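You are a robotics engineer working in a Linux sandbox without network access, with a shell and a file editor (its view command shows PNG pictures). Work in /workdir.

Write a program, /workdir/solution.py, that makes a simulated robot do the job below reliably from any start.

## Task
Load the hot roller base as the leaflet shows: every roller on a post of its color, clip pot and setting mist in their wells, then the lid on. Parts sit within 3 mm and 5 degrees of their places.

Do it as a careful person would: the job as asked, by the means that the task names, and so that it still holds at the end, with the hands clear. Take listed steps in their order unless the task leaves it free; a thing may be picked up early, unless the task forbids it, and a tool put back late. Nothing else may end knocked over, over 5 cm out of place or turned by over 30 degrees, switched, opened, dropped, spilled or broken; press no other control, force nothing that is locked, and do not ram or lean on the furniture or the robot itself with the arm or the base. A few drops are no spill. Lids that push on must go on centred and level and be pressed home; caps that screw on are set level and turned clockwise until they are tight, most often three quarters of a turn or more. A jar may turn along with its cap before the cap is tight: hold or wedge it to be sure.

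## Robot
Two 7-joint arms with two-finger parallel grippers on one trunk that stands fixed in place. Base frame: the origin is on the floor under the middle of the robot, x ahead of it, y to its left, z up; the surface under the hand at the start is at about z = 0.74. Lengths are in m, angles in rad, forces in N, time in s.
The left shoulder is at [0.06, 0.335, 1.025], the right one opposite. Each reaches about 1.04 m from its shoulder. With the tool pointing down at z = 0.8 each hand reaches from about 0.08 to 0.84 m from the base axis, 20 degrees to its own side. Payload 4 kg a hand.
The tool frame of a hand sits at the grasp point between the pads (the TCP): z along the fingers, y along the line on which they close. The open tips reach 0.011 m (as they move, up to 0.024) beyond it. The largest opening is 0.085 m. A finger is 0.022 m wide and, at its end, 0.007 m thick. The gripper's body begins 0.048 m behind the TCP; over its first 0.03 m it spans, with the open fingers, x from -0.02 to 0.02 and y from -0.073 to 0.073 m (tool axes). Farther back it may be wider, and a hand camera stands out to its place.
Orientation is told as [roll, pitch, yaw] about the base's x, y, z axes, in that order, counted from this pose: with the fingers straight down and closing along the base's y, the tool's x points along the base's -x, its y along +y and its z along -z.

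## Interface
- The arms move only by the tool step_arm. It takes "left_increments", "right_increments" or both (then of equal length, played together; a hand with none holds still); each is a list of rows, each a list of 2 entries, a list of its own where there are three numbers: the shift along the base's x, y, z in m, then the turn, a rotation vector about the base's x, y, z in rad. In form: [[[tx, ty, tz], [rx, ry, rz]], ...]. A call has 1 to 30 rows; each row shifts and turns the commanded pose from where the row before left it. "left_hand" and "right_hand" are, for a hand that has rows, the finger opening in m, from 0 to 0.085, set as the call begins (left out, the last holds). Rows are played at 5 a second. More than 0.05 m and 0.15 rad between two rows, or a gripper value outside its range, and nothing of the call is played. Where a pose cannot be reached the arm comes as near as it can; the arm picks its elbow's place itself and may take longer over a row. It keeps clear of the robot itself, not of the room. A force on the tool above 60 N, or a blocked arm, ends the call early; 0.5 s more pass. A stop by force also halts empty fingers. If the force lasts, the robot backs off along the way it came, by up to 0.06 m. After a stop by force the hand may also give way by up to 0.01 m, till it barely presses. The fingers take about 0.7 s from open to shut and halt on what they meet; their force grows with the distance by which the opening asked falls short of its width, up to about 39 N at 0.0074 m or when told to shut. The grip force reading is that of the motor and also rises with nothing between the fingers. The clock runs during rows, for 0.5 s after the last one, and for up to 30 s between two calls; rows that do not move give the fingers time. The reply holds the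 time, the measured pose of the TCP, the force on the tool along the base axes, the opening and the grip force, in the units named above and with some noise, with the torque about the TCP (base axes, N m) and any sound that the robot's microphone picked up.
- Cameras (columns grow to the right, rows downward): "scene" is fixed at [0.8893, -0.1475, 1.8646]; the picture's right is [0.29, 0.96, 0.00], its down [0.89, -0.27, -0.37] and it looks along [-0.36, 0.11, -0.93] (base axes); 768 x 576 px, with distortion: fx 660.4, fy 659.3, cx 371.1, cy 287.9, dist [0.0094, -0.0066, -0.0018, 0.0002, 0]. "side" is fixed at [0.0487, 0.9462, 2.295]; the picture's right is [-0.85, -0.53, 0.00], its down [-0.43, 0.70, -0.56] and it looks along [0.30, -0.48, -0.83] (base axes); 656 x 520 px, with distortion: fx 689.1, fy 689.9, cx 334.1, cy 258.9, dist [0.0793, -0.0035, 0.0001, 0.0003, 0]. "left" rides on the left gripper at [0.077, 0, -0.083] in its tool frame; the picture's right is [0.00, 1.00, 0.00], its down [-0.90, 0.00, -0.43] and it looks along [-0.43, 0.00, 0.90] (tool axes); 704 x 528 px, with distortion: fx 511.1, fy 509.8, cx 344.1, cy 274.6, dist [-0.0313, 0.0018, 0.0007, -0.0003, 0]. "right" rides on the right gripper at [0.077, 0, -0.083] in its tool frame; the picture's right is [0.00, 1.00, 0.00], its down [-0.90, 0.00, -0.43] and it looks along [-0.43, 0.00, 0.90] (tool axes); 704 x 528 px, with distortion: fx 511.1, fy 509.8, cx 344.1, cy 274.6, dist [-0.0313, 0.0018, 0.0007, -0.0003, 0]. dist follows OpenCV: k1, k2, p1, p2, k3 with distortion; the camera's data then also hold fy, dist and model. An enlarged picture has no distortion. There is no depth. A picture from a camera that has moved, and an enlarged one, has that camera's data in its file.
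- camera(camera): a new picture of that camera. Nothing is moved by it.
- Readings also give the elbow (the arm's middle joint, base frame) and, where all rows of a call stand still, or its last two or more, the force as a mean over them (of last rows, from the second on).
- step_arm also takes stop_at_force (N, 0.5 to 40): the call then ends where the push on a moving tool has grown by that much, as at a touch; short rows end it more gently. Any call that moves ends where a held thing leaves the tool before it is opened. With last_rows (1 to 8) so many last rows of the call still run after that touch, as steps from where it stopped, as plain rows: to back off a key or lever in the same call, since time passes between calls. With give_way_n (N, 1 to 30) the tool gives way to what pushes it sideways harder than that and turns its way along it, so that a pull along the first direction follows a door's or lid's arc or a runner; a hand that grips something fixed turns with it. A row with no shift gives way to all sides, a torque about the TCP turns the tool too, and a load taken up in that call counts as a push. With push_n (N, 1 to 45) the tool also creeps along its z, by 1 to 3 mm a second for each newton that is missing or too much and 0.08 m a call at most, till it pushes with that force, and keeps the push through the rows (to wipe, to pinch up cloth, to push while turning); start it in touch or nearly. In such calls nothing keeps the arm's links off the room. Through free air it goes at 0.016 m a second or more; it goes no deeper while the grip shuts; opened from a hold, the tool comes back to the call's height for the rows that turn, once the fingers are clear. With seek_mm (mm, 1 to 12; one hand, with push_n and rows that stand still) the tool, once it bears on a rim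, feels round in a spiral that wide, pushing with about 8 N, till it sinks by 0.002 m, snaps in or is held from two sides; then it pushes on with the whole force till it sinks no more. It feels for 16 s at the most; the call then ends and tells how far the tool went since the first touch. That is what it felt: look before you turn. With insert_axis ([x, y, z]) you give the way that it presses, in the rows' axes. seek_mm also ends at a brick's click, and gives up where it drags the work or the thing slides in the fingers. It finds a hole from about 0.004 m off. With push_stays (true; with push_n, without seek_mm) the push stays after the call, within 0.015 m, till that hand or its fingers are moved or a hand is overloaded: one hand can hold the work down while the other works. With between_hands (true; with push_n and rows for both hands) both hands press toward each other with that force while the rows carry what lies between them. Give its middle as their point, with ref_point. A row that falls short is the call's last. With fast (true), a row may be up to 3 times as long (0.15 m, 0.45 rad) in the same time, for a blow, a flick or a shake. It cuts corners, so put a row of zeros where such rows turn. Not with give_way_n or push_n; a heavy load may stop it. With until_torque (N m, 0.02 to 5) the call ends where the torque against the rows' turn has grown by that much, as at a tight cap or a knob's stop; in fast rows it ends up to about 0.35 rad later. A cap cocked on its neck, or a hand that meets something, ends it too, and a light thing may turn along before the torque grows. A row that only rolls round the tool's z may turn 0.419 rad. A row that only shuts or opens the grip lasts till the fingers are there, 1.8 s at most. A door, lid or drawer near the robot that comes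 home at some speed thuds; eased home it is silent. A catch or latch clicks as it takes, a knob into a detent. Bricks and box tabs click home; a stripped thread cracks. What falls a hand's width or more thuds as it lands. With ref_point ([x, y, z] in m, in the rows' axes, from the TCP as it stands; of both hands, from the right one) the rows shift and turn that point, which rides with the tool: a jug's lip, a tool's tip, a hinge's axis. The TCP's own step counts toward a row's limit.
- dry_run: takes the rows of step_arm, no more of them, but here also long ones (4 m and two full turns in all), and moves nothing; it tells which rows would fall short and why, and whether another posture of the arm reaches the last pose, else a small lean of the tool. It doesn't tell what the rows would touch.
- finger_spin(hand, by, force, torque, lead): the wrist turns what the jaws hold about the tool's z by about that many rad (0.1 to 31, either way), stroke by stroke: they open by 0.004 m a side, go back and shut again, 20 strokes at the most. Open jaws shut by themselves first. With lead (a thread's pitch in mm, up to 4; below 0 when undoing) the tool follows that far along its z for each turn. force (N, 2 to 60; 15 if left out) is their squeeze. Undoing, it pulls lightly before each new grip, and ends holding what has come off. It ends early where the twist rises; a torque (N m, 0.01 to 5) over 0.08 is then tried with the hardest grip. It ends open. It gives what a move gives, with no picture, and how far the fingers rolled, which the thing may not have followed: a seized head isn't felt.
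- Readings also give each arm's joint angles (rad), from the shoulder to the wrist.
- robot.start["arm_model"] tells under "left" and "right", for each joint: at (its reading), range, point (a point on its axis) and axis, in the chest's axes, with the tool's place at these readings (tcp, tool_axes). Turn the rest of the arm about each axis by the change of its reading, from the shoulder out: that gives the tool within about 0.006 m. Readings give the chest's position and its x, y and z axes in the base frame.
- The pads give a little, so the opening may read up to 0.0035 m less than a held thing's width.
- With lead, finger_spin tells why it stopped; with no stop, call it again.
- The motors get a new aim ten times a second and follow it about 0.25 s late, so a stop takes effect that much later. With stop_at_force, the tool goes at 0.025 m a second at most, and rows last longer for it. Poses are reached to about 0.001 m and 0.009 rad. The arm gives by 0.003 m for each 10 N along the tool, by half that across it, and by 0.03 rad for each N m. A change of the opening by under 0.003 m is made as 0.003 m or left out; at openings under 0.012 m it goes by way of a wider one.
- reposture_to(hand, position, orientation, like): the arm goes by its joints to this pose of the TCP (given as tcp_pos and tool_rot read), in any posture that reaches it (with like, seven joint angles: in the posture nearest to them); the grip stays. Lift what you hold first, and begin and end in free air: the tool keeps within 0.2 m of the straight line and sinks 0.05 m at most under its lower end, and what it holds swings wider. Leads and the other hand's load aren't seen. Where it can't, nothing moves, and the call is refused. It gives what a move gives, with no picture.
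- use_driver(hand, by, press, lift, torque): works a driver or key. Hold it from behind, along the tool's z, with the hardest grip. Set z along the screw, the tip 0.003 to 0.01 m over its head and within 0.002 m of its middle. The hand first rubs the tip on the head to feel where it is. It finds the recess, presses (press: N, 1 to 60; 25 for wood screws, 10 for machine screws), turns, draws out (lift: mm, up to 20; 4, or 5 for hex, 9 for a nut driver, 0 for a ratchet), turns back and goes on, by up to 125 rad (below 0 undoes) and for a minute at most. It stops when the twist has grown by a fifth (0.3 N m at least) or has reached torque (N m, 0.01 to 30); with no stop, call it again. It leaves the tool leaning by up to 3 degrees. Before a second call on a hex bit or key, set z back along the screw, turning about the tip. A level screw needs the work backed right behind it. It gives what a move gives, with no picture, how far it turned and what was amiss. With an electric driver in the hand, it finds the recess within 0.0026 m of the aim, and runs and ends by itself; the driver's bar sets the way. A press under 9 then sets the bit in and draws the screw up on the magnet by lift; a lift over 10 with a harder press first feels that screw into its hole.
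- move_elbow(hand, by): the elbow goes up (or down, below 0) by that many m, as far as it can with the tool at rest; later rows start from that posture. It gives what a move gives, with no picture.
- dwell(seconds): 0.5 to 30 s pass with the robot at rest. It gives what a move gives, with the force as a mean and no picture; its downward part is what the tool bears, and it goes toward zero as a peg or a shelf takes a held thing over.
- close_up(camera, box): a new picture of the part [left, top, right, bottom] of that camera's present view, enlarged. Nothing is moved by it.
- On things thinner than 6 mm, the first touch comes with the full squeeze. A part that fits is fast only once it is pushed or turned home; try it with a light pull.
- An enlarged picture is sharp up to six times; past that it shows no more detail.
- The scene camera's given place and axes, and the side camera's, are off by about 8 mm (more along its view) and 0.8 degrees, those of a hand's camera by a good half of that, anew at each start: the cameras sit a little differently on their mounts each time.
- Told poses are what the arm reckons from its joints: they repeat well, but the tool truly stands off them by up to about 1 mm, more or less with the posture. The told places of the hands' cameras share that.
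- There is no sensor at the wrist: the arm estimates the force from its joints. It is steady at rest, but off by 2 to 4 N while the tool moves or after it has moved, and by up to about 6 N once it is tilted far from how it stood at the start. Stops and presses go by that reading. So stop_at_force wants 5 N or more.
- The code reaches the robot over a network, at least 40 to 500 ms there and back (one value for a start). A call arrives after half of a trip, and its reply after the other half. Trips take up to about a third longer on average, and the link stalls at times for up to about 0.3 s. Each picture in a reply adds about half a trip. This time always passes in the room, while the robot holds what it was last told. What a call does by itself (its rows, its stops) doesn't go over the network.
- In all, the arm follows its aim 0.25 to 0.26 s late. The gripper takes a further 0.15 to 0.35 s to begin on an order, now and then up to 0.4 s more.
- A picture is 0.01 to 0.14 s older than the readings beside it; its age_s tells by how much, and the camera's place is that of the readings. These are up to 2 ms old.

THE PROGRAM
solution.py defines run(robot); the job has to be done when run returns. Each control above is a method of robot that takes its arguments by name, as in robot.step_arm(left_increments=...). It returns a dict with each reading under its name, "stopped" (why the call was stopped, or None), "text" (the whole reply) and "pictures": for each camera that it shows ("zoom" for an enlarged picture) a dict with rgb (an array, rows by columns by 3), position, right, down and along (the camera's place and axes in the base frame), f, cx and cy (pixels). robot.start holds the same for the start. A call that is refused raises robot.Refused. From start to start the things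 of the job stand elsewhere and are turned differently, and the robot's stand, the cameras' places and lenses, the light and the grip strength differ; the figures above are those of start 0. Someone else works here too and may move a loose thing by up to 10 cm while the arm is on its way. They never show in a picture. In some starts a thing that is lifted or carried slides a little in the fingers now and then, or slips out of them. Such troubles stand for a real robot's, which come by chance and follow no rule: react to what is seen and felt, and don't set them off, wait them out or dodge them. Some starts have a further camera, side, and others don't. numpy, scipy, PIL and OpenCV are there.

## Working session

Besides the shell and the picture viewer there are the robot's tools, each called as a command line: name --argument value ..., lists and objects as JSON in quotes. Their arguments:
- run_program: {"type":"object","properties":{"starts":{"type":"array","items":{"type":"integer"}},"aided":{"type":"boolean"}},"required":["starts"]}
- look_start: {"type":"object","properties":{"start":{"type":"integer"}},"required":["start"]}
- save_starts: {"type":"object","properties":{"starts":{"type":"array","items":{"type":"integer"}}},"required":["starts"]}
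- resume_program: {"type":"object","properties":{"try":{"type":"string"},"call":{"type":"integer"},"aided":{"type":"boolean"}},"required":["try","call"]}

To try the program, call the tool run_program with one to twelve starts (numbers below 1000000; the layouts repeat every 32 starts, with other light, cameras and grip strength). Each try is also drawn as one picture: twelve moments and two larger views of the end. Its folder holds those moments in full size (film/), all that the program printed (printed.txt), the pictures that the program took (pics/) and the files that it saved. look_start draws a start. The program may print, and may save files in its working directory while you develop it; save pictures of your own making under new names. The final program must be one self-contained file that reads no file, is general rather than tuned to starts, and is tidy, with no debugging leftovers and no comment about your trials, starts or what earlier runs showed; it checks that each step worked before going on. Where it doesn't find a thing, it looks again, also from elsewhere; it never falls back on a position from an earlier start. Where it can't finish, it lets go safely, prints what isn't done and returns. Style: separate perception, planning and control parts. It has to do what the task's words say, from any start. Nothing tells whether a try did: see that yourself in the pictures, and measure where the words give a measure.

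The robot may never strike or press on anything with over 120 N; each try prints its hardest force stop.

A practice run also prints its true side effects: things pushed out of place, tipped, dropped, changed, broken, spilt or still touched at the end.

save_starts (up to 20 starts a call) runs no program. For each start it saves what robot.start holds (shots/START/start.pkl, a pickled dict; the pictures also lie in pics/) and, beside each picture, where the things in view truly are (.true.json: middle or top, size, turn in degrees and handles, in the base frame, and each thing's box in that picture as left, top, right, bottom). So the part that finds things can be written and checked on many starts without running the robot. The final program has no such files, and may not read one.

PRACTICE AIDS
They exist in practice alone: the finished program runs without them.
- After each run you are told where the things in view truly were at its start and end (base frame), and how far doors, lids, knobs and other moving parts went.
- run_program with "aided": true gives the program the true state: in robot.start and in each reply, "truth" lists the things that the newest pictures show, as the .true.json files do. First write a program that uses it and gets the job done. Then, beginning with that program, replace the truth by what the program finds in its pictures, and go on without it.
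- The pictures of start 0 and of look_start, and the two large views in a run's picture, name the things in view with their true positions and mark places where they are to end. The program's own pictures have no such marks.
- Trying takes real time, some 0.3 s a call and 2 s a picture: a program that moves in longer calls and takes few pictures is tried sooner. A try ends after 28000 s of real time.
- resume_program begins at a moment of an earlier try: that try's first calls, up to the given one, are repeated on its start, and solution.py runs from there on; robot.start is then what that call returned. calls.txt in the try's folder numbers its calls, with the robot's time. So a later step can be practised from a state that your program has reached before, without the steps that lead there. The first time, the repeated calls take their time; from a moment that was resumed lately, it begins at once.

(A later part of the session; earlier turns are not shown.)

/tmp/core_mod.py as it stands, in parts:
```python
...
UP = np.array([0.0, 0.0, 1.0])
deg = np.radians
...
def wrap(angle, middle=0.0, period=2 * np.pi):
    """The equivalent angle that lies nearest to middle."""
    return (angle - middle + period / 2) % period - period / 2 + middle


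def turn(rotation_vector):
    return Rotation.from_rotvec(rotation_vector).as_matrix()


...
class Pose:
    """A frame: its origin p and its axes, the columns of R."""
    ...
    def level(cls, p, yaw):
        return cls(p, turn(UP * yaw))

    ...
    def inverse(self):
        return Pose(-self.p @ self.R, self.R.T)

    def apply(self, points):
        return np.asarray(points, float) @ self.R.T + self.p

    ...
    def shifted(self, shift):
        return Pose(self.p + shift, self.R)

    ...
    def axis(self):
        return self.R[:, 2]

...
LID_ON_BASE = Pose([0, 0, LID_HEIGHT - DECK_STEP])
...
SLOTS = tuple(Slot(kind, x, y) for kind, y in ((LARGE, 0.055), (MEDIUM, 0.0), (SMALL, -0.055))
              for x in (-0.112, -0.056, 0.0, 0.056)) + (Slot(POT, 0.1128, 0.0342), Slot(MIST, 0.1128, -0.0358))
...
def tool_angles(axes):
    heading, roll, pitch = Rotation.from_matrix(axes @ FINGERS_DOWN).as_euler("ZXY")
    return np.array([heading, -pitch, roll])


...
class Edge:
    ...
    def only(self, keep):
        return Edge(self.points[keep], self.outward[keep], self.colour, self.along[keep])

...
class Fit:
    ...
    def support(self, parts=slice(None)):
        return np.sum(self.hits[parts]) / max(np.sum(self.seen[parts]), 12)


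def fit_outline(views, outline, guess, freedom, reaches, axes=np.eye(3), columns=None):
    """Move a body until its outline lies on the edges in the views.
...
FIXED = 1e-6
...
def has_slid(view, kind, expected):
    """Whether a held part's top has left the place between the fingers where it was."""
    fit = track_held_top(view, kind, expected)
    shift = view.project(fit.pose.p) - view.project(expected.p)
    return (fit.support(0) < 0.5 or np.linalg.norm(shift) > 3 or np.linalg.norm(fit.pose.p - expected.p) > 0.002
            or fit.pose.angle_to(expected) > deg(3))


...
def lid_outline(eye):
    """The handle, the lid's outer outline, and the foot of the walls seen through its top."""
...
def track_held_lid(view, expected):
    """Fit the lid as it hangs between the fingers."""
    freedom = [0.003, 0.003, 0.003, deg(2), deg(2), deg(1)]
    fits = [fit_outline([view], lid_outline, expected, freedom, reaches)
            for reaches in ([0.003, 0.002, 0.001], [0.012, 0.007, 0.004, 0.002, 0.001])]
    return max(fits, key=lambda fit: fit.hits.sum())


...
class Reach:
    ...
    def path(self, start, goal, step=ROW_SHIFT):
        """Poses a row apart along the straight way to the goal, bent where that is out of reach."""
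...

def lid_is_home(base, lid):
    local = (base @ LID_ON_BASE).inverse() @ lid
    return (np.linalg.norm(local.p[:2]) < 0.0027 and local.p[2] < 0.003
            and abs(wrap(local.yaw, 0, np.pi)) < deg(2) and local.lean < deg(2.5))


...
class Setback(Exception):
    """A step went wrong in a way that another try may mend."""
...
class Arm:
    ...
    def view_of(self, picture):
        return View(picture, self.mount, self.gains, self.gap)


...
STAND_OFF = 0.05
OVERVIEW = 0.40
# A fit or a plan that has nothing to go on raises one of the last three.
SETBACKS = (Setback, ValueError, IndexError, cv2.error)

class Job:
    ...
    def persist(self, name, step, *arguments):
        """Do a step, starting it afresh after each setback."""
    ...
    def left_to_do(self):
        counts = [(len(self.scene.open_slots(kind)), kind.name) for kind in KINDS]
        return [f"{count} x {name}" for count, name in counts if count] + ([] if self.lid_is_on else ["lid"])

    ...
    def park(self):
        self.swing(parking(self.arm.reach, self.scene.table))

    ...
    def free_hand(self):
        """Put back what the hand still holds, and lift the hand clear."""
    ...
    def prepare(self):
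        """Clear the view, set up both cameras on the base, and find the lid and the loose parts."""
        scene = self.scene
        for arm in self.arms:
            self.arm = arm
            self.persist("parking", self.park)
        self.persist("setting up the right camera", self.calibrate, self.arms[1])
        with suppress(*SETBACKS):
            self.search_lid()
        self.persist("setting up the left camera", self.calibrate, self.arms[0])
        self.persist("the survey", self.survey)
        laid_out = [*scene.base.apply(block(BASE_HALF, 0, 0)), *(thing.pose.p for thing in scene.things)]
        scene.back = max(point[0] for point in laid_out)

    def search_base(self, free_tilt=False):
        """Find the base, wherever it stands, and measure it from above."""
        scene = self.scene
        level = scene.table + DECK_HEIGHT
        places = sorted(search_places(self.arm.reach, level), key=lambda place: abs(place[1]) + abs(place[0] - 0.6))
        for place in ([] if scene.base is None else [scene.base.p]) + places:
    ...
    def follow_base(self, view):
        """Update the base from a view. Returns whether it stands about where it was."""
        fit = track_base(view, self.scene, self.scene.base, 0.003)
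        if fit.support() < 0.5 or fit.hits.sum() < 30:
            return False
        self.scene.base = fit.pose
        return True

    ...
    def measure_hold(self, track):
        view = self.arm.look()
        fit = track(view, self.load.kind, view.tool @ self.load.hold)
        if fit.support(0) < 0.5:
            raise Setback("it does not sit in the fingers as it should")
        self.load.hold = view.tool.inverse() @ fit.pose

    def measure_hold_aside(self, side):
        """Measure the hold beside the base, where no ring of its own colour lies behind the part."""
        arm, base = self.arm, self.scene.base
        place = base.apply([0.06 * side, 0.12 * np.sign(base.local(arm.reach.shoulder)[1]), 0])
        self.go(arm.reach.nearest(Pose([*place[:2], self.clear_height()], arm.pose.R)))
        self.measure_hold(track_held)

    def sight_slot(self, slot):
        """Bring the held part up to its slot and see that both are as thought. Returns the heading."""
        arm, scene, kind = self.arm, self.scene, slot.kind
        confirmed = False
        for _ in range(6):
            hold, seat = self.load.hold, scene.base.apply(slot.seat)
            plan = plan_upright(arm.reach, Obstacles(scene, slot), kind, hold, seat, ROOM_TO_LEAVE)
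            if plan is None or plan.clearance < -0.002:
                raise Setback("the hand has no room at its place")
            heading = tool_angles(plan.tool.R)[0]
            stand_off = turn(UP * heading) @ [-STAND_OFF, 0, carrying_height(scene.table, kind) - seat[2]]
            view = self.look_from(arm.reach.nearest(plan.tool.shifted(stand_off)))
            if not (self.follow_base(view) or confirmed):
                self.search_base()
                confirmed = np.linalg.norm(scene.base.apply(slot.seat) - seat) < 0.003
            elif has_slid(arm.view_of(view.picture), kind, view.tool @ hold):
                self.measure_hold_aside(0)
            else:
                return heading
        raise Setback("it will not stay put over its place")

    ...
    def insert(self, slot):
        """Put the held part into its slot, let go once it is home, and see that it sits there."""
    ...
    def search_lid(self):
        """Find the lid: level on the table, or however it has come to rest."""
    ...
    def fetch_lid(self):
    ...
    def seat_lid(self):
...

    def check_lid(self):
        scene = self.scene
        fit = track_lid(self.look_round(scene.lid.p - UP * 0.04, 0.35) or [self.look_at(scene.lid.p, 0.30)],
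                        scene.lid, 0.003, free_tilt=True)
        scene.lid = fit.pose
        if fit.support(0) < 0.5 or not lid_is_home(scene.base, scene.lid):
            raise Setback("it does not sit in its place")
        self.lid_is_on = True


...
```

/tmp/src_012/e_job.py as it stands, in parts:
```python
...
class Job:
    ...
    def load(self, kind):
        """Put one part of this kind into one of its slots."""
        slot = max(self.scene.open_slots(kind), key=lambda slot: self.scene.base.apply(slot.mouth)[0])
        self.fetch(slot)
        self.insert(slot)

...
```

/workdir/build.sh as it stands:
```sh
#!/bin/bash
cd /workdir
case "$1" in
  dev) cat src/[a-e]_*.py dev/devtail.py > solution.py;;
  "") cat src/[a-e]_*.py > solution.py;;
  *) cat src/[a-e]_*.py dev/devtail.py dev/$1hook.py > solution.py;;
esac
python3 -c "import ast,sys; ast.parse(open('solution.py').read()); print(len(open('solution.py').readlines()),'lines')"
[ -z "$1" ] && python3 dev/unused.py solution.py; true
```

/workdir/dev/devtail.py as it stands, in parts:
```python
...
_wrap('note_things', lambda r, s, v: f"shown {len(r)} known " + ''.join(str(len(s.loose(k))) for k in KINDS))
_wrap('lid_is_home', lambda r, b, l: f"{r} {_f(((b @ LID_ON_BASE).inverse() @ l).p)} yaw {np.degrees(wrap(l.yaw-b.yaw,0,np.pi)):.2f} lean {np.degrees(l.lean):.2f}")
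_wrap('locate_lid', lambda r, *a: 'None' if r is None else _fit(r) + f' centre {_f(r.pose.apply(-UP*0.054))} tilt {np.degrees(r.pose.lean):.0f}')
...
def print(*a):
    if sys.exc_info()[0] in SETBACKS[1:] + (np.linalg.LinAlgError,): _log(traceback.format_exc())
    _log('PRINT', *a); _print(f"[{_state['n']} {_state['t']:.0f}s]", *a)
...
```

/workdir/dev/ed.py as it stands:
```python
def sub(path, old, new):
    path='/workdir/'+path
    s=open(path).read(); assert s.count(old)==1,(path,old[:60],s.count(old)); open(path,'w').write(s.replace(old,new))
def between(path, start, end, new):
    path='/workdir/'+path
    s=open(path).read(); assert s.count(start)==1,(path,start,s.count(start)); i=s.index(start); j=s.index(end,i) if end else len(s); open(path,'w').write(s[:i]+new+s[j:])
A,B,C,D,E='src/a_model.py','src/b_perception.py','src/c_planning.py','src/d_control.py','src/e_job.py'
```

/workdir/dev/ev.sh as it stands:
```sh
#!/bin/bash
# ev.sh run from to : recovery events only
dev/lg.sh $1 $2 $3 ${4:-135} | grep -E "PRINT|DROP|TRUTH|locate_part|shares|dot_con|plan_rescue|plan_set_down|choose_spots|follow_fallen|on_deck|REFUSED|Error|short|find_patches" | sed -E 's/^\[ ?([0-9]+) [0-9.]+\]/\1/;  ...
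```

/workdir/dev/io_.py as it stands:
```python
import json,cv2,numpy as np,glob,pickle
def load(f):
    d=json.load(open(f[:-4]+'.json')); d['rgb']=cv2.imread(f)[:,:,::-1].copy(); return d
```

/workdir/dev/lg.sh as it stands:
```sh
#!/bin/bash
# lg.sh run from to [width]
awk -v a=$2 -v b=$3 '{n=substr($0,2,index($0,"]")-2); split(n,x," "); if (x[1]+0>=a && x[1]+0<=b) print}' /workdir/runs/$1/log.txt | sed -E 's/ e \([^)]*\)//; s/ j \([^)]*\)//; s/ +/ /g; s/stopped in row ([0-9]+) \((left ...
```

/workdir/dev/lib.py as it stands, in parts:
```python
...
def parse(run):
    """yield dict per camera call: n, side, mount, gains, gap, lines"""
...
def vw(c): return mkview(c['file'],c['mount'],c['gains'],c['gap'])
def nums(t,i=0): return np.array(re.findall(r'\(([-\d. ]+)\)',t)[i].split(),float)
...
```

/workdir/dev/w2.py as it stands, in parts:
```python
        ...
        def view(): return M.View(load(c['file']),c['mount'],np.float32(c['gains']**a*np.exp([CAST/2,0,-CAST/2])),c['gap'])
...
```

View /workdir/dev/t.png

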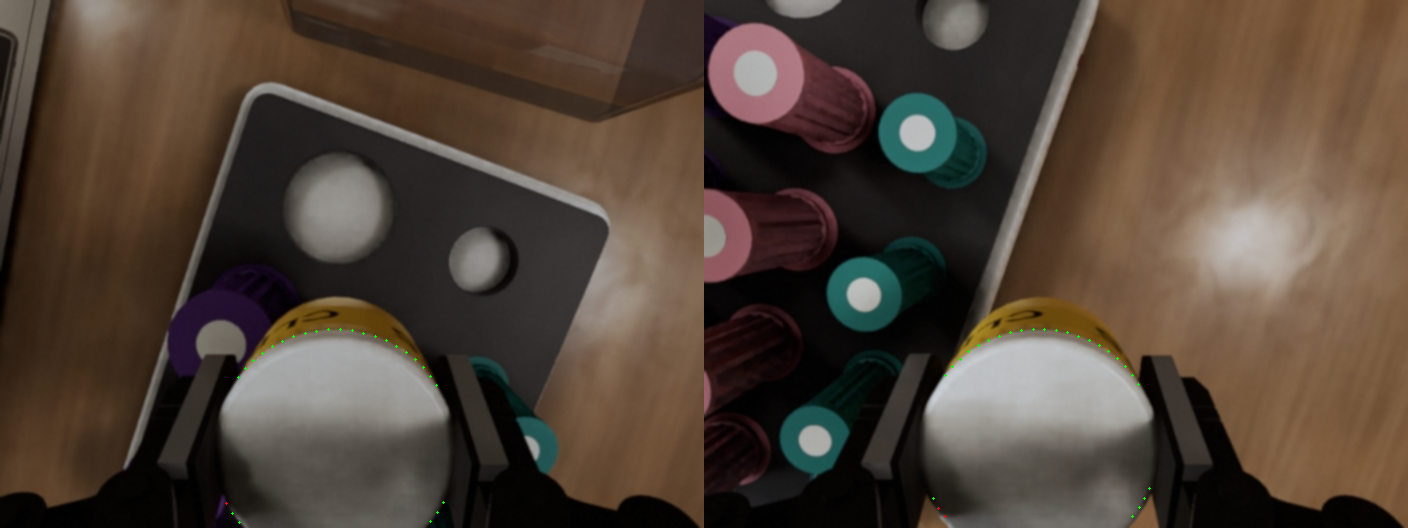

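```bash
cd /workdir && cp -r src /tmp/src_022 && cat dev/ed.py && python3 - <<'EOF'
import sys; sys.path.insert(0,'dev')
from ed import *
sub(B,'''    """Fit the lid as it hangs between the fingers."""
    freedom = [0.003, 0.003, 0.003, deg(2), deg(2), deg(1)]
    fits = [fit_outline([view], lid_outline, expected, freedom, reaches)
''','''    """Fit the lid as it hangs between the fingers. Its ends are out of view, so it keeps its place along the pads."""
    freedom, axes = [FIXED, 0.003, 0.003, deg(2), deg(2), deg(1)], turn(UP * tool_angles(view.tool.R)[0])
    fits = [fit_outline([view], lid_outline, expected, freedom, reaches, axes)
''')
sub(C,'''def lid_is_home(base, lid):
    local = (base @ LID_ON_BASE).inverse() @ lid
    return (np.linalg.norm(local.p[:2]) < 0.0027 and local.p[2] < 0.003
''','''def lid_is_home(base, lid, leeway):
    local = (base @ LID_ON_BASE).inverse() @ lid
    return (np.linalg.norm(local.p[:2]) < leeway and local.p[2] < 0.004
''')
sub(E,'''        self.search_lid()
        if not lid_is_home(scene.base, scene.lid):
            self.fetch_lid()
            self.seat_lid()
        self.check_lid()
''','''        self.search_lid()
        for leeway in LID_LEEWAYS:
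            if not lid_is_home(scene.base, scene.lid, leeway):
                self.fetch_lid()
                self.seat_lid()
            self.measure_lid()
            if lid_is_home(scene.base, scene.lid, leeway):
                self.lid_is_on = True
                return
        raise Setback("it does not sit in its place")
''')
sub(E,'''    def check_lid(self):
''','''    def measure_lid(self):
''')
sub(E,'''        if fit.support(0) < 0.5 or not lid_is_home(scene.base, scene.lid):
            raise Setback("it does not sit in its place")
        self.lid_is_on = True
''','''        if fit.support(0) < 0.5:
            raise Setback("it is not where it was put")
''')
sub(E,'''OVERVIEW = 0.40
''','''OVERVIEW = 0.40
LID_LEEWAYS = (0.002, 0.002, 0.0027)    # how far off centre the lid may sit, each time that it is put on
''')
sub(E,'''        confirmed = False
        for _ in range(6):
''','''        base_confirmed = hold_confirmed = False
        for _ in range(6):
''')
sub(E,'''            if not (self.follow_base(view) or confirmed):
                self.search_base()
                confirmed = np.linalg.norm(scene.base.apply(slot.seat) - seat) < 0.003
            elif has_slid(arm.view_of(view.picture), kind, view.tool @ hold):
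                self.measure_hold_aside(0)
''','''            if not (self.follow_base(view) or base_confirmed):
                self.search_base()
                base_confirmed = np.linalg.norm(scene.base.apply(slot.seat) - seat) < 0.003
            elif not hold_confirmed and has_slid(arm.view_of(view.picture), kind, view.tool @ hold):
                self.measure_hold_aside(0)
                change = hold.inverse() @ self.load.hold
                hold_confirmed = np.linalg.norm(change.p) < 0.001 and change.lean < deg(2)
''')
EOF
sed -i "s/_wrap('lid_is_home', lambda r, b, l:/_wrap('lid_is_home', lambda r, b, l, w:/" dev/devtail.py
cat > dev/l3.py <<'EOF'
import sys; sys.path.insert(0,'/workdir/dev')
from lib import *
for d in sorted(sum([glob.glob(f'runs/{p}_start*') for p in sys.argv[1:]],[])):
    run=d[5:]; C=parse(run)
    for n,c in C.items():
        ls=[x for x in c['lines'] if x.startswith('track_held_lid')]
        if not ls: continue
        l=ls[0]; v=vw(c)
        p=nums(l,0)/1000; yaw=deg(float(re.search(r'yaw (\S+)',l)[1])); ax=nums(l,1); dd=nums(l,2)/1000
        old=Pose.level(p,yaw); e=old.shifted(-old.R@dd)
        f=track_held_lid(v,e)
        print(run,n,'new-old',((f.pose.p-p)@old.R*1000).round(1),'yaw',round(np.degrees(wrap(f.pose.yaw-yaw)),2),'ax',(f.pose.axis[:2]*57.3-ax).round(1),f.hits,re.search(r'(\[[^\]]*\]) \[',l)[1])
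        break
EOF
python3 dev/l3.py 017 018 020 022
```

```text
def sub(path, old, new):
    path='/workdir/'+path
    s=open(path).read(); assert s.count(old)==1,(path,old[:60],s.count(old)); open(path,'w').write(s.replace(old,new))
def between(path, start, end, new):
    path='/workdir/'+path
    s=open(path).read(); assert s.count(start)==1,(path,start,s.count(start)); i=s.index(start); j=s.index(end,i) if end else len(s); open(path,'w').write(s[:i]+new+s[j:])
A,B,C,D,E='src/a_model.py','src/b_perception.py','src/c_planning.py','src/d_control.py','src/e_job.py'
017_start66 378 new-old [-0.3 -0.   0.1] yaw 0.03 ax [ 0.1 -0. ] [42 53 73] [41 52 75]
017_start68 379 new-old [-0.7  0.  -0. ] yaw 0.04 ax [0.1 0.1] [29 36 71] [39 38 71]
017_start69 401 new-old [ 0.5 -0.  -0.2] yaw -0.0 ax [-0.2 -0.1] [30 48 74] [32 48 74]
017_start71 380 new-old [ 0.2 -0.  -0. ] yaw -0.02 ax [-0.1  0. ] [36 46 72] [35 46 72]
017_start72 383 new-old [ 0.  0. -0.] yaw -0.0 ax [-0.  0.] [40 55 71] [40 55 71]
017_start74 379 new-old [ 0.1 -0.  -0. ] yaw -0.01 ax [-0. -0.] [32 37 74] [31 37 74]
017_start76 375 new-old [-0.  -0.   0.1] yaw 0.01 ax [-0. -0.] [35 50 76] [35 50 76]
017_start77 564 new-old [-0.1 -0.  -0. ] yaw -0.0 ax [ 0.1 -0. ] [29 27 71] [29 27 71]
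017_start78 362 new-old [-0.1 -0.  -0.1] yaw 0.01 ax [-0. -0.] [35 46 72] [35 46 72]
017_start79 385 new-old [-0.4  0.   0. ] yaw 0.01 ax [-0.1 -0. ] [28 30 72] [28 30 72]
018_start101 387 new-old [-0.1  0.   0.1] yaw 0.01 ax [ 0. -0.] [27 48 76] [26 48 76]
018_start102 400 new-old [-0.4  0.  -0.2] yaw 0.03 ax [-0.  -0.1] [30 43 72] [32 42 71]
018_start103 457 new-old [-0.  0. -0.] yaw 0.03 ax [-0.  -0.1] [34 39 73] [28 39 73]
018_start105 401 new-old [-0.6  0.  -0.7] yaw -0.12 ax [ 0.1 -0.4] [29 10 69] [35 20 69]
018_start106 377 new-old [ 0.3 -0.  -0.2] yaw -0.05 ax [-0.2  0. ] [37 40 68] [37 41 67]
018_start107 399 new-old [ 0.8 -0.1 -0.4] yaw -0.11 ax [-0.3 -0.3] [33 29 65] [37 27 67]
018_start96 374 new-old [-0.2  0.   0.1] yaw 0.03 ax [ 0.1 -0.1] [35 27 66] [35 27 67]
018_start97 374 new-old [-0.2 -0.   0.1] yaw 0.04 ax [ 0.2 -0.1] [35 47 67] [34 47 67]
018_start99 475 new-old [ 0.1 -0.1  0. ] yaw 0.01 ax [0. 0.] [37 45 68] [29 45 69]
020_start111 376 new-old [-0.3 -0.   0.1] yaw 0.01 ax [0.1 0. ] [36 43 70] [32 43 71]
020_start130 379 new-old [ 0.2 -0.  -0.1] yaw -0.01 ax [-0.   0.1] [38 51 72] [38 51 72]
020_start131 384 new-old [-0.6  0.  -0.3] yaw -0.06 ax [ 0.  -0.3] [39 43 70] [38 45 70]
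020_start140 377 new-old [0.3 0.  0.1] yaw 0.01 ax [0.2 0.1] [43 48 70] [41 46 71]
020_start142 374 new-old [-0.5 -0.1 -0.1] yaw 0.01 ax [-0.2 -0.1] [36 52 67] [43 52 66]
020_start143 383 new-old [-0.5 -0.  -0.1] yaw 0.05 ax [-0.1 -0. ] [27 30 73] [27 31 73]
020_start161 381 new-old [-0.   0.  -0.1] yaw 0.0 ax [-0.  0.] [39 24 69] [39 24 69]
020_start99 393 new-old [ 0.1 -0.   0. ] yaw 0.03 ax [-0.  0.] [29 46 70] [28 45 70]
022_start16 382 new-old [ 0.   0.1 -0.1] yaw 0.0 ax [-0. -0.] [42 50 71] [43 50 71]
022_start18 375 new-old [-2.1 -0.1 -0.1] yaw -0.02 ax [ 0. -0.] [29 30 73] [24 30 72]
022_start20 456 new-old [0.1 0.  0.1] yaw 0.02 ax [-0.1  0.1] [37 38 71] [36 36 71]
```

```bash
cd /workdir && python3 - <<'EOF'
import sys; sys.path.insert(0,'dev')
from ed import *
between(B,'def track_held_lid','def handle_outline','''def track_held_lid(view, expected):
    """Fit the lid between the fingers by its long sides. Its ends are out of view, so lengthwise it is not moved."""
    def outline(eye):
        return [edge.only(edge.outward[:, 0] == 0) for edge in lid_outline(eye)]

    freedom = [FIXED, 0.003, 0.003, deg(2), deg(2), deg(1)]
    fits = [fit_outline([view], outline, expected, freedom, reaches, expected.R)
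            for reaches in ([0.003, 0.002, 0.001], [0.012, 0.007, 0.004, 0.002, 0.001])]
    return max(fits, key=lambda fit: fit.hits.sum())


''')
EOF
python3 dev/l3.py 017 018 020 022; ./build.sh
```

```text
017_start66 378 new-old [-0.3 -0.  -0. ] yaw -0.0 ax [-0.  0.] [27 52 76] [41 52 75]
017_start68 379 new-old [-0.7  0.  -0.1] yaw 0.04 ax [0.1 0. ] [25 35 71] [39 38 71]
017_start69 401 new-old [ 0.5 -0.  -0.1] yaw 0.01 ax [-0.1 -0. ] [18 49 74] [32 48 74]
017_start71 380 new-old [ 0.2 -0.   0.1] yaw -0.01 ax [0. 0.] [22 45 72] [35 46 72]
017_start72 383 new-old [-0.  0. -0.] yaw 0.0 ax [-0.  0.] [26 55 71] [40 55 71]
017_start74 379 new-old [ 0.1 -0.  -0. ] yaw -0.01 ax [ 0. -0.] [25 37 74] [31 37 74]
017_start76 375 new-old [0.  0.  0.1] yaw 0.01 ax [-0. -0.] [25 50 76] [35 50 76]
017_start77 564 new-old [-0.1 -0.  -0. ] yaw -0.0 ax [ 0. -0.] [22 27 71] [29 27 71]
017_start78 362 new-old [-0.1 -0.  -0. ] yaw -0.01 ax [0. 0.] [21 46 72] [35 46 72]
017_start79 385 new-old [-0.4  0.   0. ] yaw 0.01 ax [-0. -0.] [21 30 72] [28 30 72]
018_start101 387 new-old [-0.1  0.   0. ] yaw 0.01 ax [-0. -0.] [20 48 76] [26 48 76]
018_start102 400 new-old [-0.4  0.  -0.1] yaw -0.0 ax [0. 0.] [19 44 71] [32 42 71]
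018_start103 457 new-old [0. 0. 0.] yaw 0.03 ax [-0. -0.] [25 39 73] [28 39 73]
018_start105 401 new-old [-0.6 -0.  -0.3] yaw -0.08 ax [ 0.1 -0.2] [22 17 69] [35 20 69]
018_start106 377 new-old [ 0.3 -0.  -0.1] yaw -0.01 ax [ 0. -0.] [23 41 67] [37 41 67]
018_start107 399 new-old [ 0.8 -0.  -0.1] yaw -0.01 ax [-0.  0.] [25 27 67] [37 27 67]
018_start96 374 new-old [-0.2  0.   0.1] yaw 0.01 ax [ 0. -0.] [28 27 66] [35 27 67]
018_start97 374 new-old [-0.2 -0.   0. ] yaw -0.01 ax [-0.  0.] [22 47 67] [34 47 67]
018_start99 475 new-old [ 0.1 -0.1  0.1] yaw 0.04 ax [0.  0.1] [25 45 68] [29 45 69]
020_start111 376 new-old [-0.3 -0.   0.1] yaw 0.0 ax [ 0. -0.] [24 43 70] [32 43 71]
020_start130 379 new-old [ 0.2 -0.  -0.1] yaw 0.0 ax [0. 0.] [24 51 72] [38 51 72]
020_start131 384 new-old [-0.6  0.  -0. ] yaw -0.02 ax [-0.  -0.1] [25 44 70] [38 45 70]
020_start140 377 new-old [0.3 0.1 0. ] yaw -0.01 ax [-0.  0.] [29 48 71] [41 46 71]
020_start142 374 new-old [-0.5 -0.   0.1] yaw 0.0 ax [-0.  0.] [28 53 67] [43 52 66]
020_start143 383 new-old [-0.5 -0.   0. ] yaw 0.06 ax [ 0. -0.] [20 31 73] [27 31 73]
020_start161 381 new-old [-0.   0.1 -0.2] yaw 0.03 ax [-0.  0.] [25 22 69] [39 24 69]
020_start99 393 new-old [ 0.1 -0.   0.1] yaw 0.04 ax [-0.1  0.1] [22 46 70] [28 45 70]
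022_start16 382 new-old [-0.   0.1 -0.1] yaw 0.0 ax [-0. -0.] [29 50 71] [43 50 71]
022_start18 375 new-old [-2.1 -0.1 -0.1] yaw -0.02 ax [0. 0.] [22 30 73] [24 30 72]
022_start20 456 new-old [ 0.1  0.1 -0.1] yaw -0.05 ax [-0.  -0.1] [23 37 71] [36 36 71]
2384 lines
```

```bash
cd /workdir && python3 - <<'EOF'
import json
ST=json.load(open('runs/022_start18/state.json')); print(ST['n'])
open('dev/seathook.py','w').write(f'''
ST={ST!r}
def _run(robot):
    job = Job(robot); sc = job.scene
    for a, m, g in zip(job.arms, ST['mounts'], ST['gains']): a.mount, a.gains = np.array(m), np.float32(g)
    job.arm = job.arms[ST['arm'] == 'right']; sc.base = Pose(*ST['base']); sc.lid = Pose(*ST['lid']); sc.back = ST['back']; sc.filled = set(SLOTS)
    global LID_LEEWAYS; LID_LEEWAYS = (0, 0, 0, 0, 0, 0.0027)
    try: job.persist('lid', job.put_lid_on)
    except Stuck as e: print(e)
    job.free_hand(); job.park(); print(job.left_to_do())
''')
EOF
./build.sh seat
```

```text
361
2503 lines
```

resume_program --try "022_start18" --call 361 --aided true

```text
start 18: the program ran to its end; ended at 850 s after 177 calls; force stops 0; side effects: none; picture: runs/023_start18/film.png
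truly, at the start (base frame, m): hot roller base middle [0.599, -0.063, 0.787], turned 84.0 degrees; large hot roller middle [0.508, 0.254, 0.771], turned 69.0 degrees; large hot roller middle [0.577, 0.394, 0.775], turned -90.0 degrees; large hot roller middle [0.679, 0.443, 0.775], turned 83.0 degrees; large hot roller middle [0.501, 0.323, 0.771], turned 50.0 degrees; medium hot roller middle [0.792, 0.211, 0.771], turned 106.0 degrees; medium hot roller middle [0.633, 0.333, 0.775], turned -134.0 degrees; medium hot roller middle [0.603, 0.467, 0.775], turned -8.0 degrees; medium hot roller middle [0.502, 0.395, 0.771], turned 47.0 degrees; small hot roller middle [0.636, 0.389, 0.775], turned -55.0 degrees; small hot roller middle [0.751, 0.47, 0.775], turned -38.0 degrees; small hot roller middle [0.481, 0.461, 0.771], turned 89.0 degrees; small hot roller middle [0.608, 0.215, 0.771], turned 142.0 degrees; clip pot middle [0.763, 0.415, 0.768], turned -90.0 degrees; setting mist middle [0.748, 0.35, 0.78], turned 93.0 degrees; roller set lid middle [0.668, -0.407, 0.794], turned 177.0 degrees
truly, at the end (base frame, m): hot roller base middle [0.599, -0.063, 0.787], turned 84.0 degrees; large hot roller middle [0.544, -0.057, 0.817], turned 0.0 degrees; large hot roller middle [0.538, -0.112, 0.817], turned -170.0 degrees; large hot roller middle [0.55, -0.001, 0.817], turned 40.0 degrees; large hot roller middle [0.533, -0.169, 0.817], turned -5.0 degrees; medium hot roller middle [0.587, -0.174, 0.817], turned 112.0 degrees; medium hot roller middle [0.599, -0.063, 0.817], turned -136.0 degrees; medium hot roller middle [0.604, -0.007, 0.817], turned -33.0 degrees; medium hot roller middle [0.594, -0.119, 0.817], turned 73.0 degrees; small hot roller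 middle [0.659, -0.013, 0.817], turned -91.0 degrees; small hot roller middle [0.642, -0.181, 0.817], turned -105.0 degrees; small hot roller middle [0.648, -0.124, 0.817], turned 70.0 degrees; small hot roller middle [0.654, -0.069, 0.817], turned 151.0 degrees; clip pot middle [0.578, 0.054, 0.798], turned 164.0 degrees; setting mist middle [0.647, 0.046, 0.81], turned 32.0 degrees; roller set lid middle [0.599, -0.062, 0.828], turned -96.0 degrees
[177 850s] []
calls 177 sim 850 cpu 4
```

```bash
cd /workdir && grep -E "track_held_lid|track_lid|lid_is_home|TRUTH roller set lid|PRINT|STOP|stopped" runs/023_start18/log.txt | sed -E 's/ +/ /g; s/ sp \(.*//' | cut -c1-150
```

```text
[ 4 540.8] track_lid (667.8 -406.7 847.7) yaw 176.55 ax (-0.0 -0.0) hits 426/436 first 112/112
[ 4 540.8] lid_is_home False (-334.1 -102.8 -34.4) yaw -87.68 lean 0.00
[ 6 543.0] track_lid (667.6 -407.2 847.8) yaw 176.57 ax (-0.0 -0.0) hits 248/276 first 112/112
[ 14 556.3] TRUTH roller set lid [0.599, -0.064, 0.925] yaw -96.0 tilt 0
[ 15 556.3] track_held_lid (599.7 -63.9 979.4) yaw -96.22 ax (0.0 0.4) hits 119/123 first 21/21 [21 25 73] [21. 29. 73.] d (-0.0 0.1 1.0)
[ 20 563.0] TRUTH roller set lid [0.599, -0.062, 0.872] yaw -96.0 tilt 0
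[ 20 563.0] track_held_lid (599.1 -62.9 926.5) yaw -96.62 ax (-0.0 0.0) hits 119/123 first 21/21 [21 25 73] [21. 29. 73.] d (0.0 -0.0 0.0)
[ 32 584.8] TRUTH roller set lid [0.599, -0.062, 0.828] yaw -96.0 tilt 0
[ 38 597.5] track_lid (599.0 -62.3 883.2) yaw -96.70 ax (-0.1 0.0) hits 735/1072 first 335/336
[ 38 597.5] lid_is_home False (0.4 0.1 1.2) yaw -0.08 lean 0.09
[ 38 597.5] lid_is_home False (0.4 0.1 1.2) yaw -0.08 lean 0.09
[ 41 602.1] track_lid (599.0 -63.1 882.0) yaw -96.57 ax (-0.1 0.0) hits 175/276 first 105/112
[ 48 611.7] TRUTH roller set lid [0.599, -0.061, 0.925] yaw -96.0 tilt 0
[ 49 611.7] track_held_lid (599.0 -62.2 979.3) yaw -96.64 ax (0.1 0.4) hits 125/126 first 20/20 [20 32 73] [20. 33. 73.] d (-0.0 -0.2 0.8)
[ 52 616.2] track_held_lid (599.1 -62.7 926.7) yaw -96.66 ax (0.0 0.0) hits 124/127 first 20/20 [20 31 73] [20. 34. 73.] d (0.0 -0.0 -0.0)
[ 68 649.9] track_lid (598.8 -61.5 883.4) yaw -96.84 ax (-0.1 -0.1) hits 717/1074 first 333/336
[ 68 649.9] lid_is_home False (1.4 0.8 1.4) yaw -0.21 lean 0.14
[ 68 649.9] lid_is_home False (1.4 0.8 1.4) yaw -0.21 lean 0.14
[ 71 654.0] track_lid (599.0 -62.2 882.0) yaw -96.74 ax (-0.1 -0.1) hits 176/277 first 105/112
[ 78 662.5] track_held_lid (600.3 -63.1 979.2) yaw -96.80 ax (0.1 0.4) hits 124/128 first 21/21 [21 30 73] [21. 34. 73.] d (0.0 0.9 1.0)
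[ 82 668.1] track_held_lid (599.0 -62.6 927.5) yaw -96.82 ax (0.0 0.0) hits 124/128 first 21/21 [21 30 73] [21. 34. 73.] d (0.0 -0.0 -0.0)
[ 99 702.5] track_lid (599.4 -62.2 883.4) yaw -96.95 ax (-0.1 -0.2) hits 696/1075 first 333/336
[ 99 702.5] lid_is_home False (0.8 -0.0 1.3) yaw -0.30 lean 0.23
[ 99 702.5] lid_is_home False (0.8 -0.0 1.3) yaw -0.30 lean 0.23
[102 707.2] track_lid (599.6 -63.3 881.7) yaw -96.89 ax (-0.1 -0.2) hits 167/277 first 98/112
[109 715.9] track_held_lid (600.0 -63.3 980.8) yaw -97.01 ax (0.1 0.4) hits 122/125 first 21/21 [21 28 73] [21. 31. 73.] d (-0.0 0.4 1.2)
[114 722.5] track_held_lid (599.7 -63.2 926.9) yaw -97.00 ax (0.0 0.0) hits 122/125 first 21/21 [21 28 73] [21. 31. 73.] d (0.0 -0.0 0.0)
[132 758.1] track_lid (599.5 -60.8 883.5) yaw -96.69 ax (-0.1 -0.0) hits 708/1074 first 334/336
[132 758.1] lid_is_home False (1.9 -0.1 1.4) yaw -0.06 lean 0.07
[132 758.1] lid_is_home False (1.9 -0.1 1.4) yaw -0.06 lean 0.07
[135 762.7] track_lid (599.9 -61.3 882.0) yaw -96.59 ax (-0.1 -0.0) hits 180/277 first 108/112
[144 773.5] track_held_lid (599.5 -61.6 979.3) yaw -96.81 ax (0.1 0.4) hits 122/124 first 21/21 [21 28 73] [21. 30. 73.] d (0.0 0.5 0.8)
[149 780.1] track_held_lid (598.9 -61.8 926.7) yaw -96.29 ax (0.0 0.1) hits 122/124 first 21/21 [21 28 73] [21. 30. 73.] d (0.0 -0.0 0.0)
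[167 814.9] track_lid (599.5 -61.9 883.7) yaw -96.95 ax (-0.0 0.0) hits 797/1079 first 336/336
[167 814.9] lid_is_home False (0.9 -0.2 1.6) yaw -0.31 lean 0.06
[167 814.9] lid_is_home True (0.9 -0.2 1.6) yaw -0.31 lean 0.06
[176 842.9] track_lid (599.4 -62.0 883.5) yaw -96.85 ax (-0.4 -0.1) hits 726/1216 first 336/336
[176 842.9] lid_is_home True (0.7 -0.2 1.5) yaw -0.21 lean 0.42
[177 849.9] PRINT []
```

```bash
cd /workdir && ./build.sh dev
```

```text
2493 lines
```

run_program --starts '[20,48,49,51]' --aided true

```text
start 20: the program ran to its end; ended at 741 s after 430 calls; force stops 0; side effects: none; picture: runs/024_start20/film.png
truly, at the start (base frame, m): hot roller base middle [0.646, 0.008, 0.787], turned -96.0 degrees; large hot roller middle [0.492, 0.402, 0.771], turned 38.0 degrees; large hot roller middle [0.636, 0.462, 0.775], turned -38.0 degrees; large hot roller middle [0.758, 0.271, 0.775], turned -174.0 degrees; large hot roller middle [0.486, 0.481, 0.771], turned -70.0 degrees; medium hot roller middle [0.708, 0.339, 0.775], turned 175.0 degrees; medium hot roller middle [0.503, 0.273, 0.771], turned 173.0 degrees; medium hot roller middle [0.475, 0.331, 0.771], turned -69.0 degrees; medium hot roller middle [0.637, 0.278, 0.775], turned -90.0 degrees; small hot roller middle [0.556, 0.324, 0.775], turned 50.0 degrees; small hot roller middle [0.68, 0.388, 0.775], turned -38.0 degrees; small hot roller middle [0.623, 0.357, 0.775], turned -150.0 degrees; small hot roller middle [0.577, 0.22, 0.771], turned 56.0 degrees; clip pot middle [0.763, 0.454, 0.768], turned -97.0 degrees; setting mist middle [0.76, 0.21, 0.776], turned -162.0 degrees; roller set lid middle [0.626, -0.342, 0.794], turned 88.0 degrees
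truly, at the end (base frame, m): hot roller base middle [0.646, 0.008, 0.787], turned -96.0 degrees; large hot roller middle [0.696, -0.053, 0.817], turned -42.0 degrees; large hot roller middle [0.712, 0.113, 0.817], turned -69.0 degrees; large hot roller middle [0.7, 0.003, 0.817], turned 149.0 degrees; large hot roller middle [0.706, 0.058, 0.817], turned -129.0 degrees; medium hot roller middle [0.652, 0.064, 0.817], turned -170.0 degrees; medium hot roller middle [0.646, 0.008, 0.817], turned -171.0 degrees; medium hot roller middle [0.641, -0.048, 0.817], turned -86.0 degrees; medium hot roller middle [0.657, 0.119, 0.817], turned -103.0 degrees; small hot roller middle [0.585, -0.043, 0.817], turned -9.0 degrees; small hot roller middle [0.603, 0.125, 0.817], turned -65.0 degrees; small hot roller middle [0.591, 0.013, 0.817], turned -148.0 degrees; small hot roller middle [0.597, 0.069, 0.817], turned 71.0 degrees; clip pot middle [0.669, -0.107, 0.798], turned 173.0 degrees; setting mist middle [0.598, -0.101, 0.81], turned 119.0 degrees; roller set lid middle [0.645, 0.007, 0.828], turned 84.0 degrees
[430 741s] The base is loaded and the lid is on.
calls 430 sim 741 cpu 31

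start 48: the program ran to its end; ended at 825 s after 519 calls; force stops 0; side effects: none; picture: runs/024_start48/film.png
truly, at the start (base frame, m): hot roller base middle [0.61, -0.005, 0.787], turned -161.0 degrees; large hot roller middle [0.687, 0.336, 0.775], turned -90.0 degrees; large hot roller middle [0.57, 0.475, 0.771], turned -131.0 degrees; large hot roller middle [0.613, 0.221, 0.771], turned 174.0 degrees; large hot roller middle [0.553, 0.331, 0.771], turned 26.0 degrees; medium hot roller middle [0.73, 0.432, 0.775], turned -19.0 degrees; medium hot roller middle [0.533, 0.254, 0.771], turned -29.0 degrees; medium hot roller middle [0.687, 0.269, 0.775], turned 115.0 degrees; medium hot roller middle [0.639, 0.399, 0.775], turned 79.0 degrees; small hot roller middle [0.627, 0.336, 0.775], turned -90.0 degrees; small hot roller middle [0.801, 0.258, 0.775], turned -59.0 degrees; small hot roller middle [0.556, 0.402, 0.771], turned -90.0 degrees; small hot roller middle [0.779, 0.33, 0.775], turned 20.0 degrees; clip pot middle [0.817, 0.439, 0.768], turned 51.0 degrees; setting mist middle [0.837, 0.357, 0.78], turned -164.0 degrees; roller set lid middle [0.66, -0.404, 0.794], turned 174.0 degrees
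truly, at the end (base frame, m): hot roller base middle [0.61, -0.005, 0.787], turned -161.0 degrees; large hot roller middle [0.735, -0.021, 0.817], turned -118.0 degrees; large hot roller middle [0.628, -0.057, 0.817], turned -166.0 degrees; large hot roller middle [0.681, -0.039, 0.817], turned 170.0 degrees; large hot roller middle [0.576, -0.075, 0.817], turned 14.0 degrees; medium hot roller middle [0.663, 0.013, 0.817], turned -62.0 degrees; medium hot roller middle [0.558, -0.023, 0.817], turned -49.0 degrees; medium hot roller middle [0.717, 0.032, 0.817], turned 86.0 degrees; medium hot roller middle [0.61, -0.005, 0.817], turned 56.0 degrees; small hot roller middle [0.699, 0.083, 0.817], turned -129.0 degrees; small hot roller middle [0.592, 0.047, 0.817], turned -81.0 degrees; small hot roller middle [0.645, 0.066, 0.817], turned -127.0 degrees; small hot roller middle [0.539, 0.029, 0.817], turned -13.0 degrees; clip pot middle [0.514, -0.074, 0.798], turned 32.0 degrees; setting mist middle [0.491, -0.007, 0.81], turned -162.0 degrees; roller set lid middle [0.61, -0.005, 0.828], turned -161.0 degrees
[343 467s] the setting mist: it slipped out of the fingers; trying again
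[406 604s] the setting mist: the left arm fell short of a pose; trying again
[515 825s] The base is loaded and the lid is on.
calls 515 sim 825 cpu 44

start 49: the program ran to its end; ended at 584 s after 409 calls; force stops 0; side effects: none; picture: runs/024_start49/film.png
truly, at the start (base frame, m): hot roller base middle [0.62, 0.072, 0.787], turned -89.0 degrees; large hot roller middle [0.637, 0.386, 0.775], turned -90.0 degrees; large hot roller middle [0.577, 0.444, 0.775], turned -90.0 degrees; large hot roller middle [0.794, 0.267, 0.771], turned 75.0 degrees; large hot roller middle [0.487, 0.508, 0.771], turned 141.0 degrees; medium hot roller middle [0.763, 0.468, 0.775], turned 148.0 degrees; medium hot roller middle [0.481, 0.315, 0.771], turned -99.0 degrees; medium hot roller middle [0.498, 0.38, 0.771], turned 106.0 degrees; medium hot roller middle [0.559, 0.336, 0.775], turned -69.0 degrees; small hot roller middle [0.577, 0.386, 0.775], turned -90.0 degrees; small hot roller middle [0.721, 0.394, 0.775], turned 59.0 degrees; small hot roller middle [0.613, 0.508, 0.775], turned 120.0 degrees; small hot roller middle [0.728, 0.305, 0.775], turned -36.0 degrees; clip pot middle [0.668, 0.327, 0.768], turned 0.0 degrees; setting mist middle [0.792, 0.521, 0.78], turned -5.0 degrees; roller set lid middle [0.583, -0.28, 0.794], turned -107.0 degrees
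truly, at the end (base frame, m): hot roller base middle [0.62, 0.072, 0.787], turned -89.0 degrees; large hot roller middle [0.675, 0.073, 0.817], turned -123.0 degrees; large hot roller middle [0.674, 0.129, 0.817], turned 175.0 degrees; large hot roller middle [0.672, 0.185, 0.817], turned 21.0 degrees; large hot roller middle [0.677, 0.017, 0.817], turned 92.0 degrees; medium hot roller middle [0.622, 0.016, 0.817], turned 108.0 degrees; medium hot roller middle [0.62, 0.072, 0.817], turned -117.0 degrees; medium hot roller middle [0.617, 0.184, 0.817], turned 96.0 degrees; medium hot roller middle [0.618, 0.127, 0.817], turned -130.0 degrees; small hot roller middle [0.562, 0.182, 0.817], turned -115.0 degrees; small hot roller middle [0.564, 0.127, 0.817], turned 30.0 degrees; small hot roller middle [0.567, 0.014, 0.817], turned 71.0 degrees; small hot roller middle [0.565, 0.071, 0.817], turned -63.0 degrees; clip pot middle [0.657, -0.04, 0.798], turned -96.0 degrees; setting mist middle [0.587, -0.043, 0.81], turned -105.0 degrees; roller set lid middle [0.619, 0.071, 0.828], turned -88.0 degrees
[409 584s] The base is loaded and the lid is on.
calls 409 sim 584 cpu 29

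start 51: the program ran to its end; ended at 646 s after 390 calls; force stops 0; side effects: none; picture: runs/024_start51/film.png
truly, at the start (base frame, m): hot roller base middle [0.537, 0.105, 0.787], turned -11.0 degrees; large hot roller middle [0.538, 0.515, 0.775], turned 40.0 degrees; large hot roller middle [0.527, 0.444, 0.775], turned -90.0 degrees; large hot roller middle [0.647, 0.328, 0.775], turned -90.0 degrees; large hot roller middle [0.454, 0.389, 0.771], turned 174.0 degrees; medium hot roller middle [0.724, 0.494, 0.775], turned -51.0 degrees; medium hot roller middle [0.549, 0.317, 0.775], turned -81.0 degrees; medium hot roller middle [0.454, 0.454, 0.771], turned -18.0 degrees; medium hot roller middle [0.448, 0.324, 0.771], turned -57.0 degrees; small hot roller middle [0.527, 0.386, 0.775], turned -90.0 degrees; small hot roller middle [0.536, 0.259, 0.771], turned -87.0 degrees; small hot roller middle [0.587, 0.444, 0.775], turned -90.0 degrees; small hot roller middle [0.688, 0.524, 0.775], turned -169.0 degrees; clip pot middle [0.719, 0.427, 0.768], turned -13.0 degrees; setting mist middle [0.646, 0.379, 0.78], turned -80.0 degrees; roller set lid middle [0.532, -0.304, 0.794], turned -19.0 degrees
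truly, at the end (base frame, m): hot roller base middle [0.537, 0.105, 0.787], turned -11.0 degrees; large hot roller middle [0.603, 0.148, 0.817], turned -15.0 degrees; large hot roller middle [0.548, 0.159, 0.817], turned -153.0 degrees; large hot roller middle [0.438, 0.18, 0.817], turned -145.0 degrees; large hot roller middle [0.493, 0.17, 0.817], turned 110.0 degrees; medium hot roller middle [0.538, 0.105, 0.817], turned -6.0 degrees; medium hot roller middle [0.427, 0.126, 0.817], turned -119.0 degrees; medium hot roller middle [0.592, 0.095, 0.817], turned -124.0 degrees; medium hot roller middle [0.482, 0.115, 0.817], turned -159.0 degrees; small hot roller middle [0.417, 0.071, 0.817], turned -164.0 degrees; small hot roller middle [0.472, 0.061, 0.817], turned -137.0 degrees; small hot roller middle [0.527, 0.051, 0.817], turned -169.0 degrees; small hot roller middle [0.582, 0.04, 0.817], turned 109.0 degrees; clip pot middle [0.654, 0.117, 0.798], turned -41.0 degrees; setting mist middle [0.641, 0.047, 0.81], turned -110.0 degrees; roller set lid middle [0.538, 0.104, 0.828], turned -11.0 degrees
[390 646s] The base is loaded and the lid is on.
calls 390 sim 646 cpu 28
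```

```bash
cd /workdir && dev/ev.sh 024_start48 338 480 | cut -c1-170 | head -50; grep -n "^\[40[0-7] " runs/024_start48/log.txt | sed -E 's/ +/ /g' | cut -c1-330
```

```text
343 PRINT the setting mist: it slipped out of the fingers; trying again
347 T setting mist [0.837, 0.299, 0.759] yaw -179.0 tilt 90
347 find_patches blue (838 324 755)
358 shares (0.87 0.00)
358 locate_part setting mist near (838 324 755) -> mid (838.1 299.7 758.3) ax (0.03 -1.00 -0.03)
364 choose_spots 20 of 1754
364 plan_set_down (484.0 202.7 764.8) angles (-12 -0 0) clear 18.0 ax (-0.21 -0.98 0.00)
364 plan_rescue (837.2 299.5 763.9) angles (1 20 1) w 72 clear 20.0 stand -43
367 shares (0.77 0.00)
367 follow_fallen (1.5 0.0 0.0)
371 plan_set_down (484.5 202.3 765.0) angles (-36 -0 0) clear 20.0 ax (-0.59 -0.81 -0.00)
379 T setting mist [0.48, 0.207, 0.755] yaw 144.0 tilt 90
379 find_patches blue (496 227 755)
390 shares (0.78 0.00)
390 locate_part setting mist near (496 227 755) -> mid (481.2 206.9 755.8) ax (-0.59 -0.81 0.01)
396 choose_spots 20 of 1502
396 plan_set_down (509.3 397.6 782.6) angles (-96 -24 0) clear 20.0 ax (-0.00 -0.00 1.00)
396 plan_rescue (479.9 205.0 765.7) angles (54 65 0) w 30 clear 20.0 stand -24
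400 shares (0.78 0.00)
400 follow_fallen (0.0 0.0 0.0)
404 plan_set_down (509.6 398.1 783.2) angles (-96 -24 -0) clear 20.0 ax (-0.00 -0.00 1.00)
405 REFUSED reposture_to it found no way there; nothing moved
405 REFUSED reposture_to it found no way there; nothing moved
406 PRINT the setting mist: the left arm fell short of a pose; trying again
419 choose_spots 20 of 1484
419 plan_set_down (391.6 -249.9 793.5) angles (-96 69 -0) clear 20.0 ax (0.00 -0.00 1.00)
419 plan_rescue (473.5 196.3 770.8) angles (-126 -20 0) w 30 clear 20.0 stand 69
423 shares (0.53 0.00)
423 follow_fallen (0.0 -1.5 0.0)
427 plan_set_down (391.5 -249.8 792.9) angles (-96 69 -0) clear 20.0 ax (0.00 0.00 1.00)
428 REFUSED reposture_to it found no way there; nothing moved
429 REFUSED reposture_to it found no way there; nothing moved
440 T setting mist [0.388, -0.266, 0.776] yaw 165.0 tilt 0
450 T setting mist [0.388, -0.265, 0.906] yaw 165.0 tilt 0
452 T setting mist [0.448, 0.016, 0.906] yaw -162.0 tilt 0
454 T setting mist [0.57, 0.109, 0.904] yaw -162.0 tilt 0
461 T setting mist [0.491, -0.008, 0.81] yaw -162.0 tilt 0
652:[400 587.0] camera left
653:[400 587.0] shares (0.78 0.00)
654:[400 587.0] follow_fallen (0.0 0.0 0.0)
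655:[401 589.7] l e (-0.1 -0.3 1.3) 9 F (480.0 205.8 796.3) f (3.0 -1.1 0.0) gap 0.0432 j (1.0 1.0 0.0 1.9 -2.0 -1.2 0.2) 
656:[402 591.7] l e (-0.4 -0.4 0.6) 7 F (479.1 206.0 764.8) f (2.5 1.7 1.4) gap 0.0432 j (1.0 1.1 0.0 1.9 -2.0 -1.2 0.2) 
657:[403 593.8] l e (-0.7 -0.6 0.8) 5 (478.8 205.8 765.0) f (2.8 2.1 0.4) gap 0.0294 j (1.0 1.1 0.0 1.9 -2.0 -1.2 0.2) 
658:[404 595.8] l e (-1.0 -0.3 1.7) 7 (478.5 206.1 900.9) f (2.4 0.2 -0.1) gap 0.0294 j (0.9 0.8 -0.0 1.9 -2.0 -1.3 0.4) 
659:[404 595.8] plan_set_down (509.6 398.1 783.2) angles (-96 -24 -0) clear 20.0 ax (-0.00 -0.00 1.00)
660:[405 597.3] l e (-1.2 -0.3 0.9) 4 (478.3 206.1 999.2) f (1.2 -1.3 0.5) gap 0.0294 j (0.9 0.6 -0.0 1.9 -2.1 -1.4 0.6) 
661:[405 597.3] REFUSED reposture_to it found no way there; nothing moved
662:[405 597.3] REFUSED reposture_to it found no way there; nothing moved
663:[406 603.8] l e (-9.8 -54.5 -0.0) 25 (500.6 344.9 999.1) f (1.9 -2.1 0.3) gap 0.0294 j (-0.7 1.3 -2.1 1.6 -1.9 -2.0 3.1) left hand out of reach, approached as far as the arm can: row 18 (row 18: joint 6, 7 at its end (1 is at the shoulder); short by 0.004 m and 0.052 rad
664:[406 603.8] PRINT the setting mist: the left arm fell short of a pose; trying again
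665:[407 613.0] reposture_to left (480.0 204.4 1000.3) j (0.9 0.6 -0.0 1.9 -2.1 -1.4 0.7) 
```

```bash
cd /workdir && ./build.sh && cp solution.py /tmp/solution_v2.py && md5sum solution.py && tail -3 solution.py && awk 'length>120' solution.py | wc -l
```

```text
2384 lines
0f0044a988b18c7cd587fc1c04ccd747  solution.py
    except Setback as setback:
        print(f"Parking: {setback}.")
    print("Not done: " + ", ".join(job.left_to_do()) if job.left_to_do() else "The base is loaded and the lid is on.")
0
```

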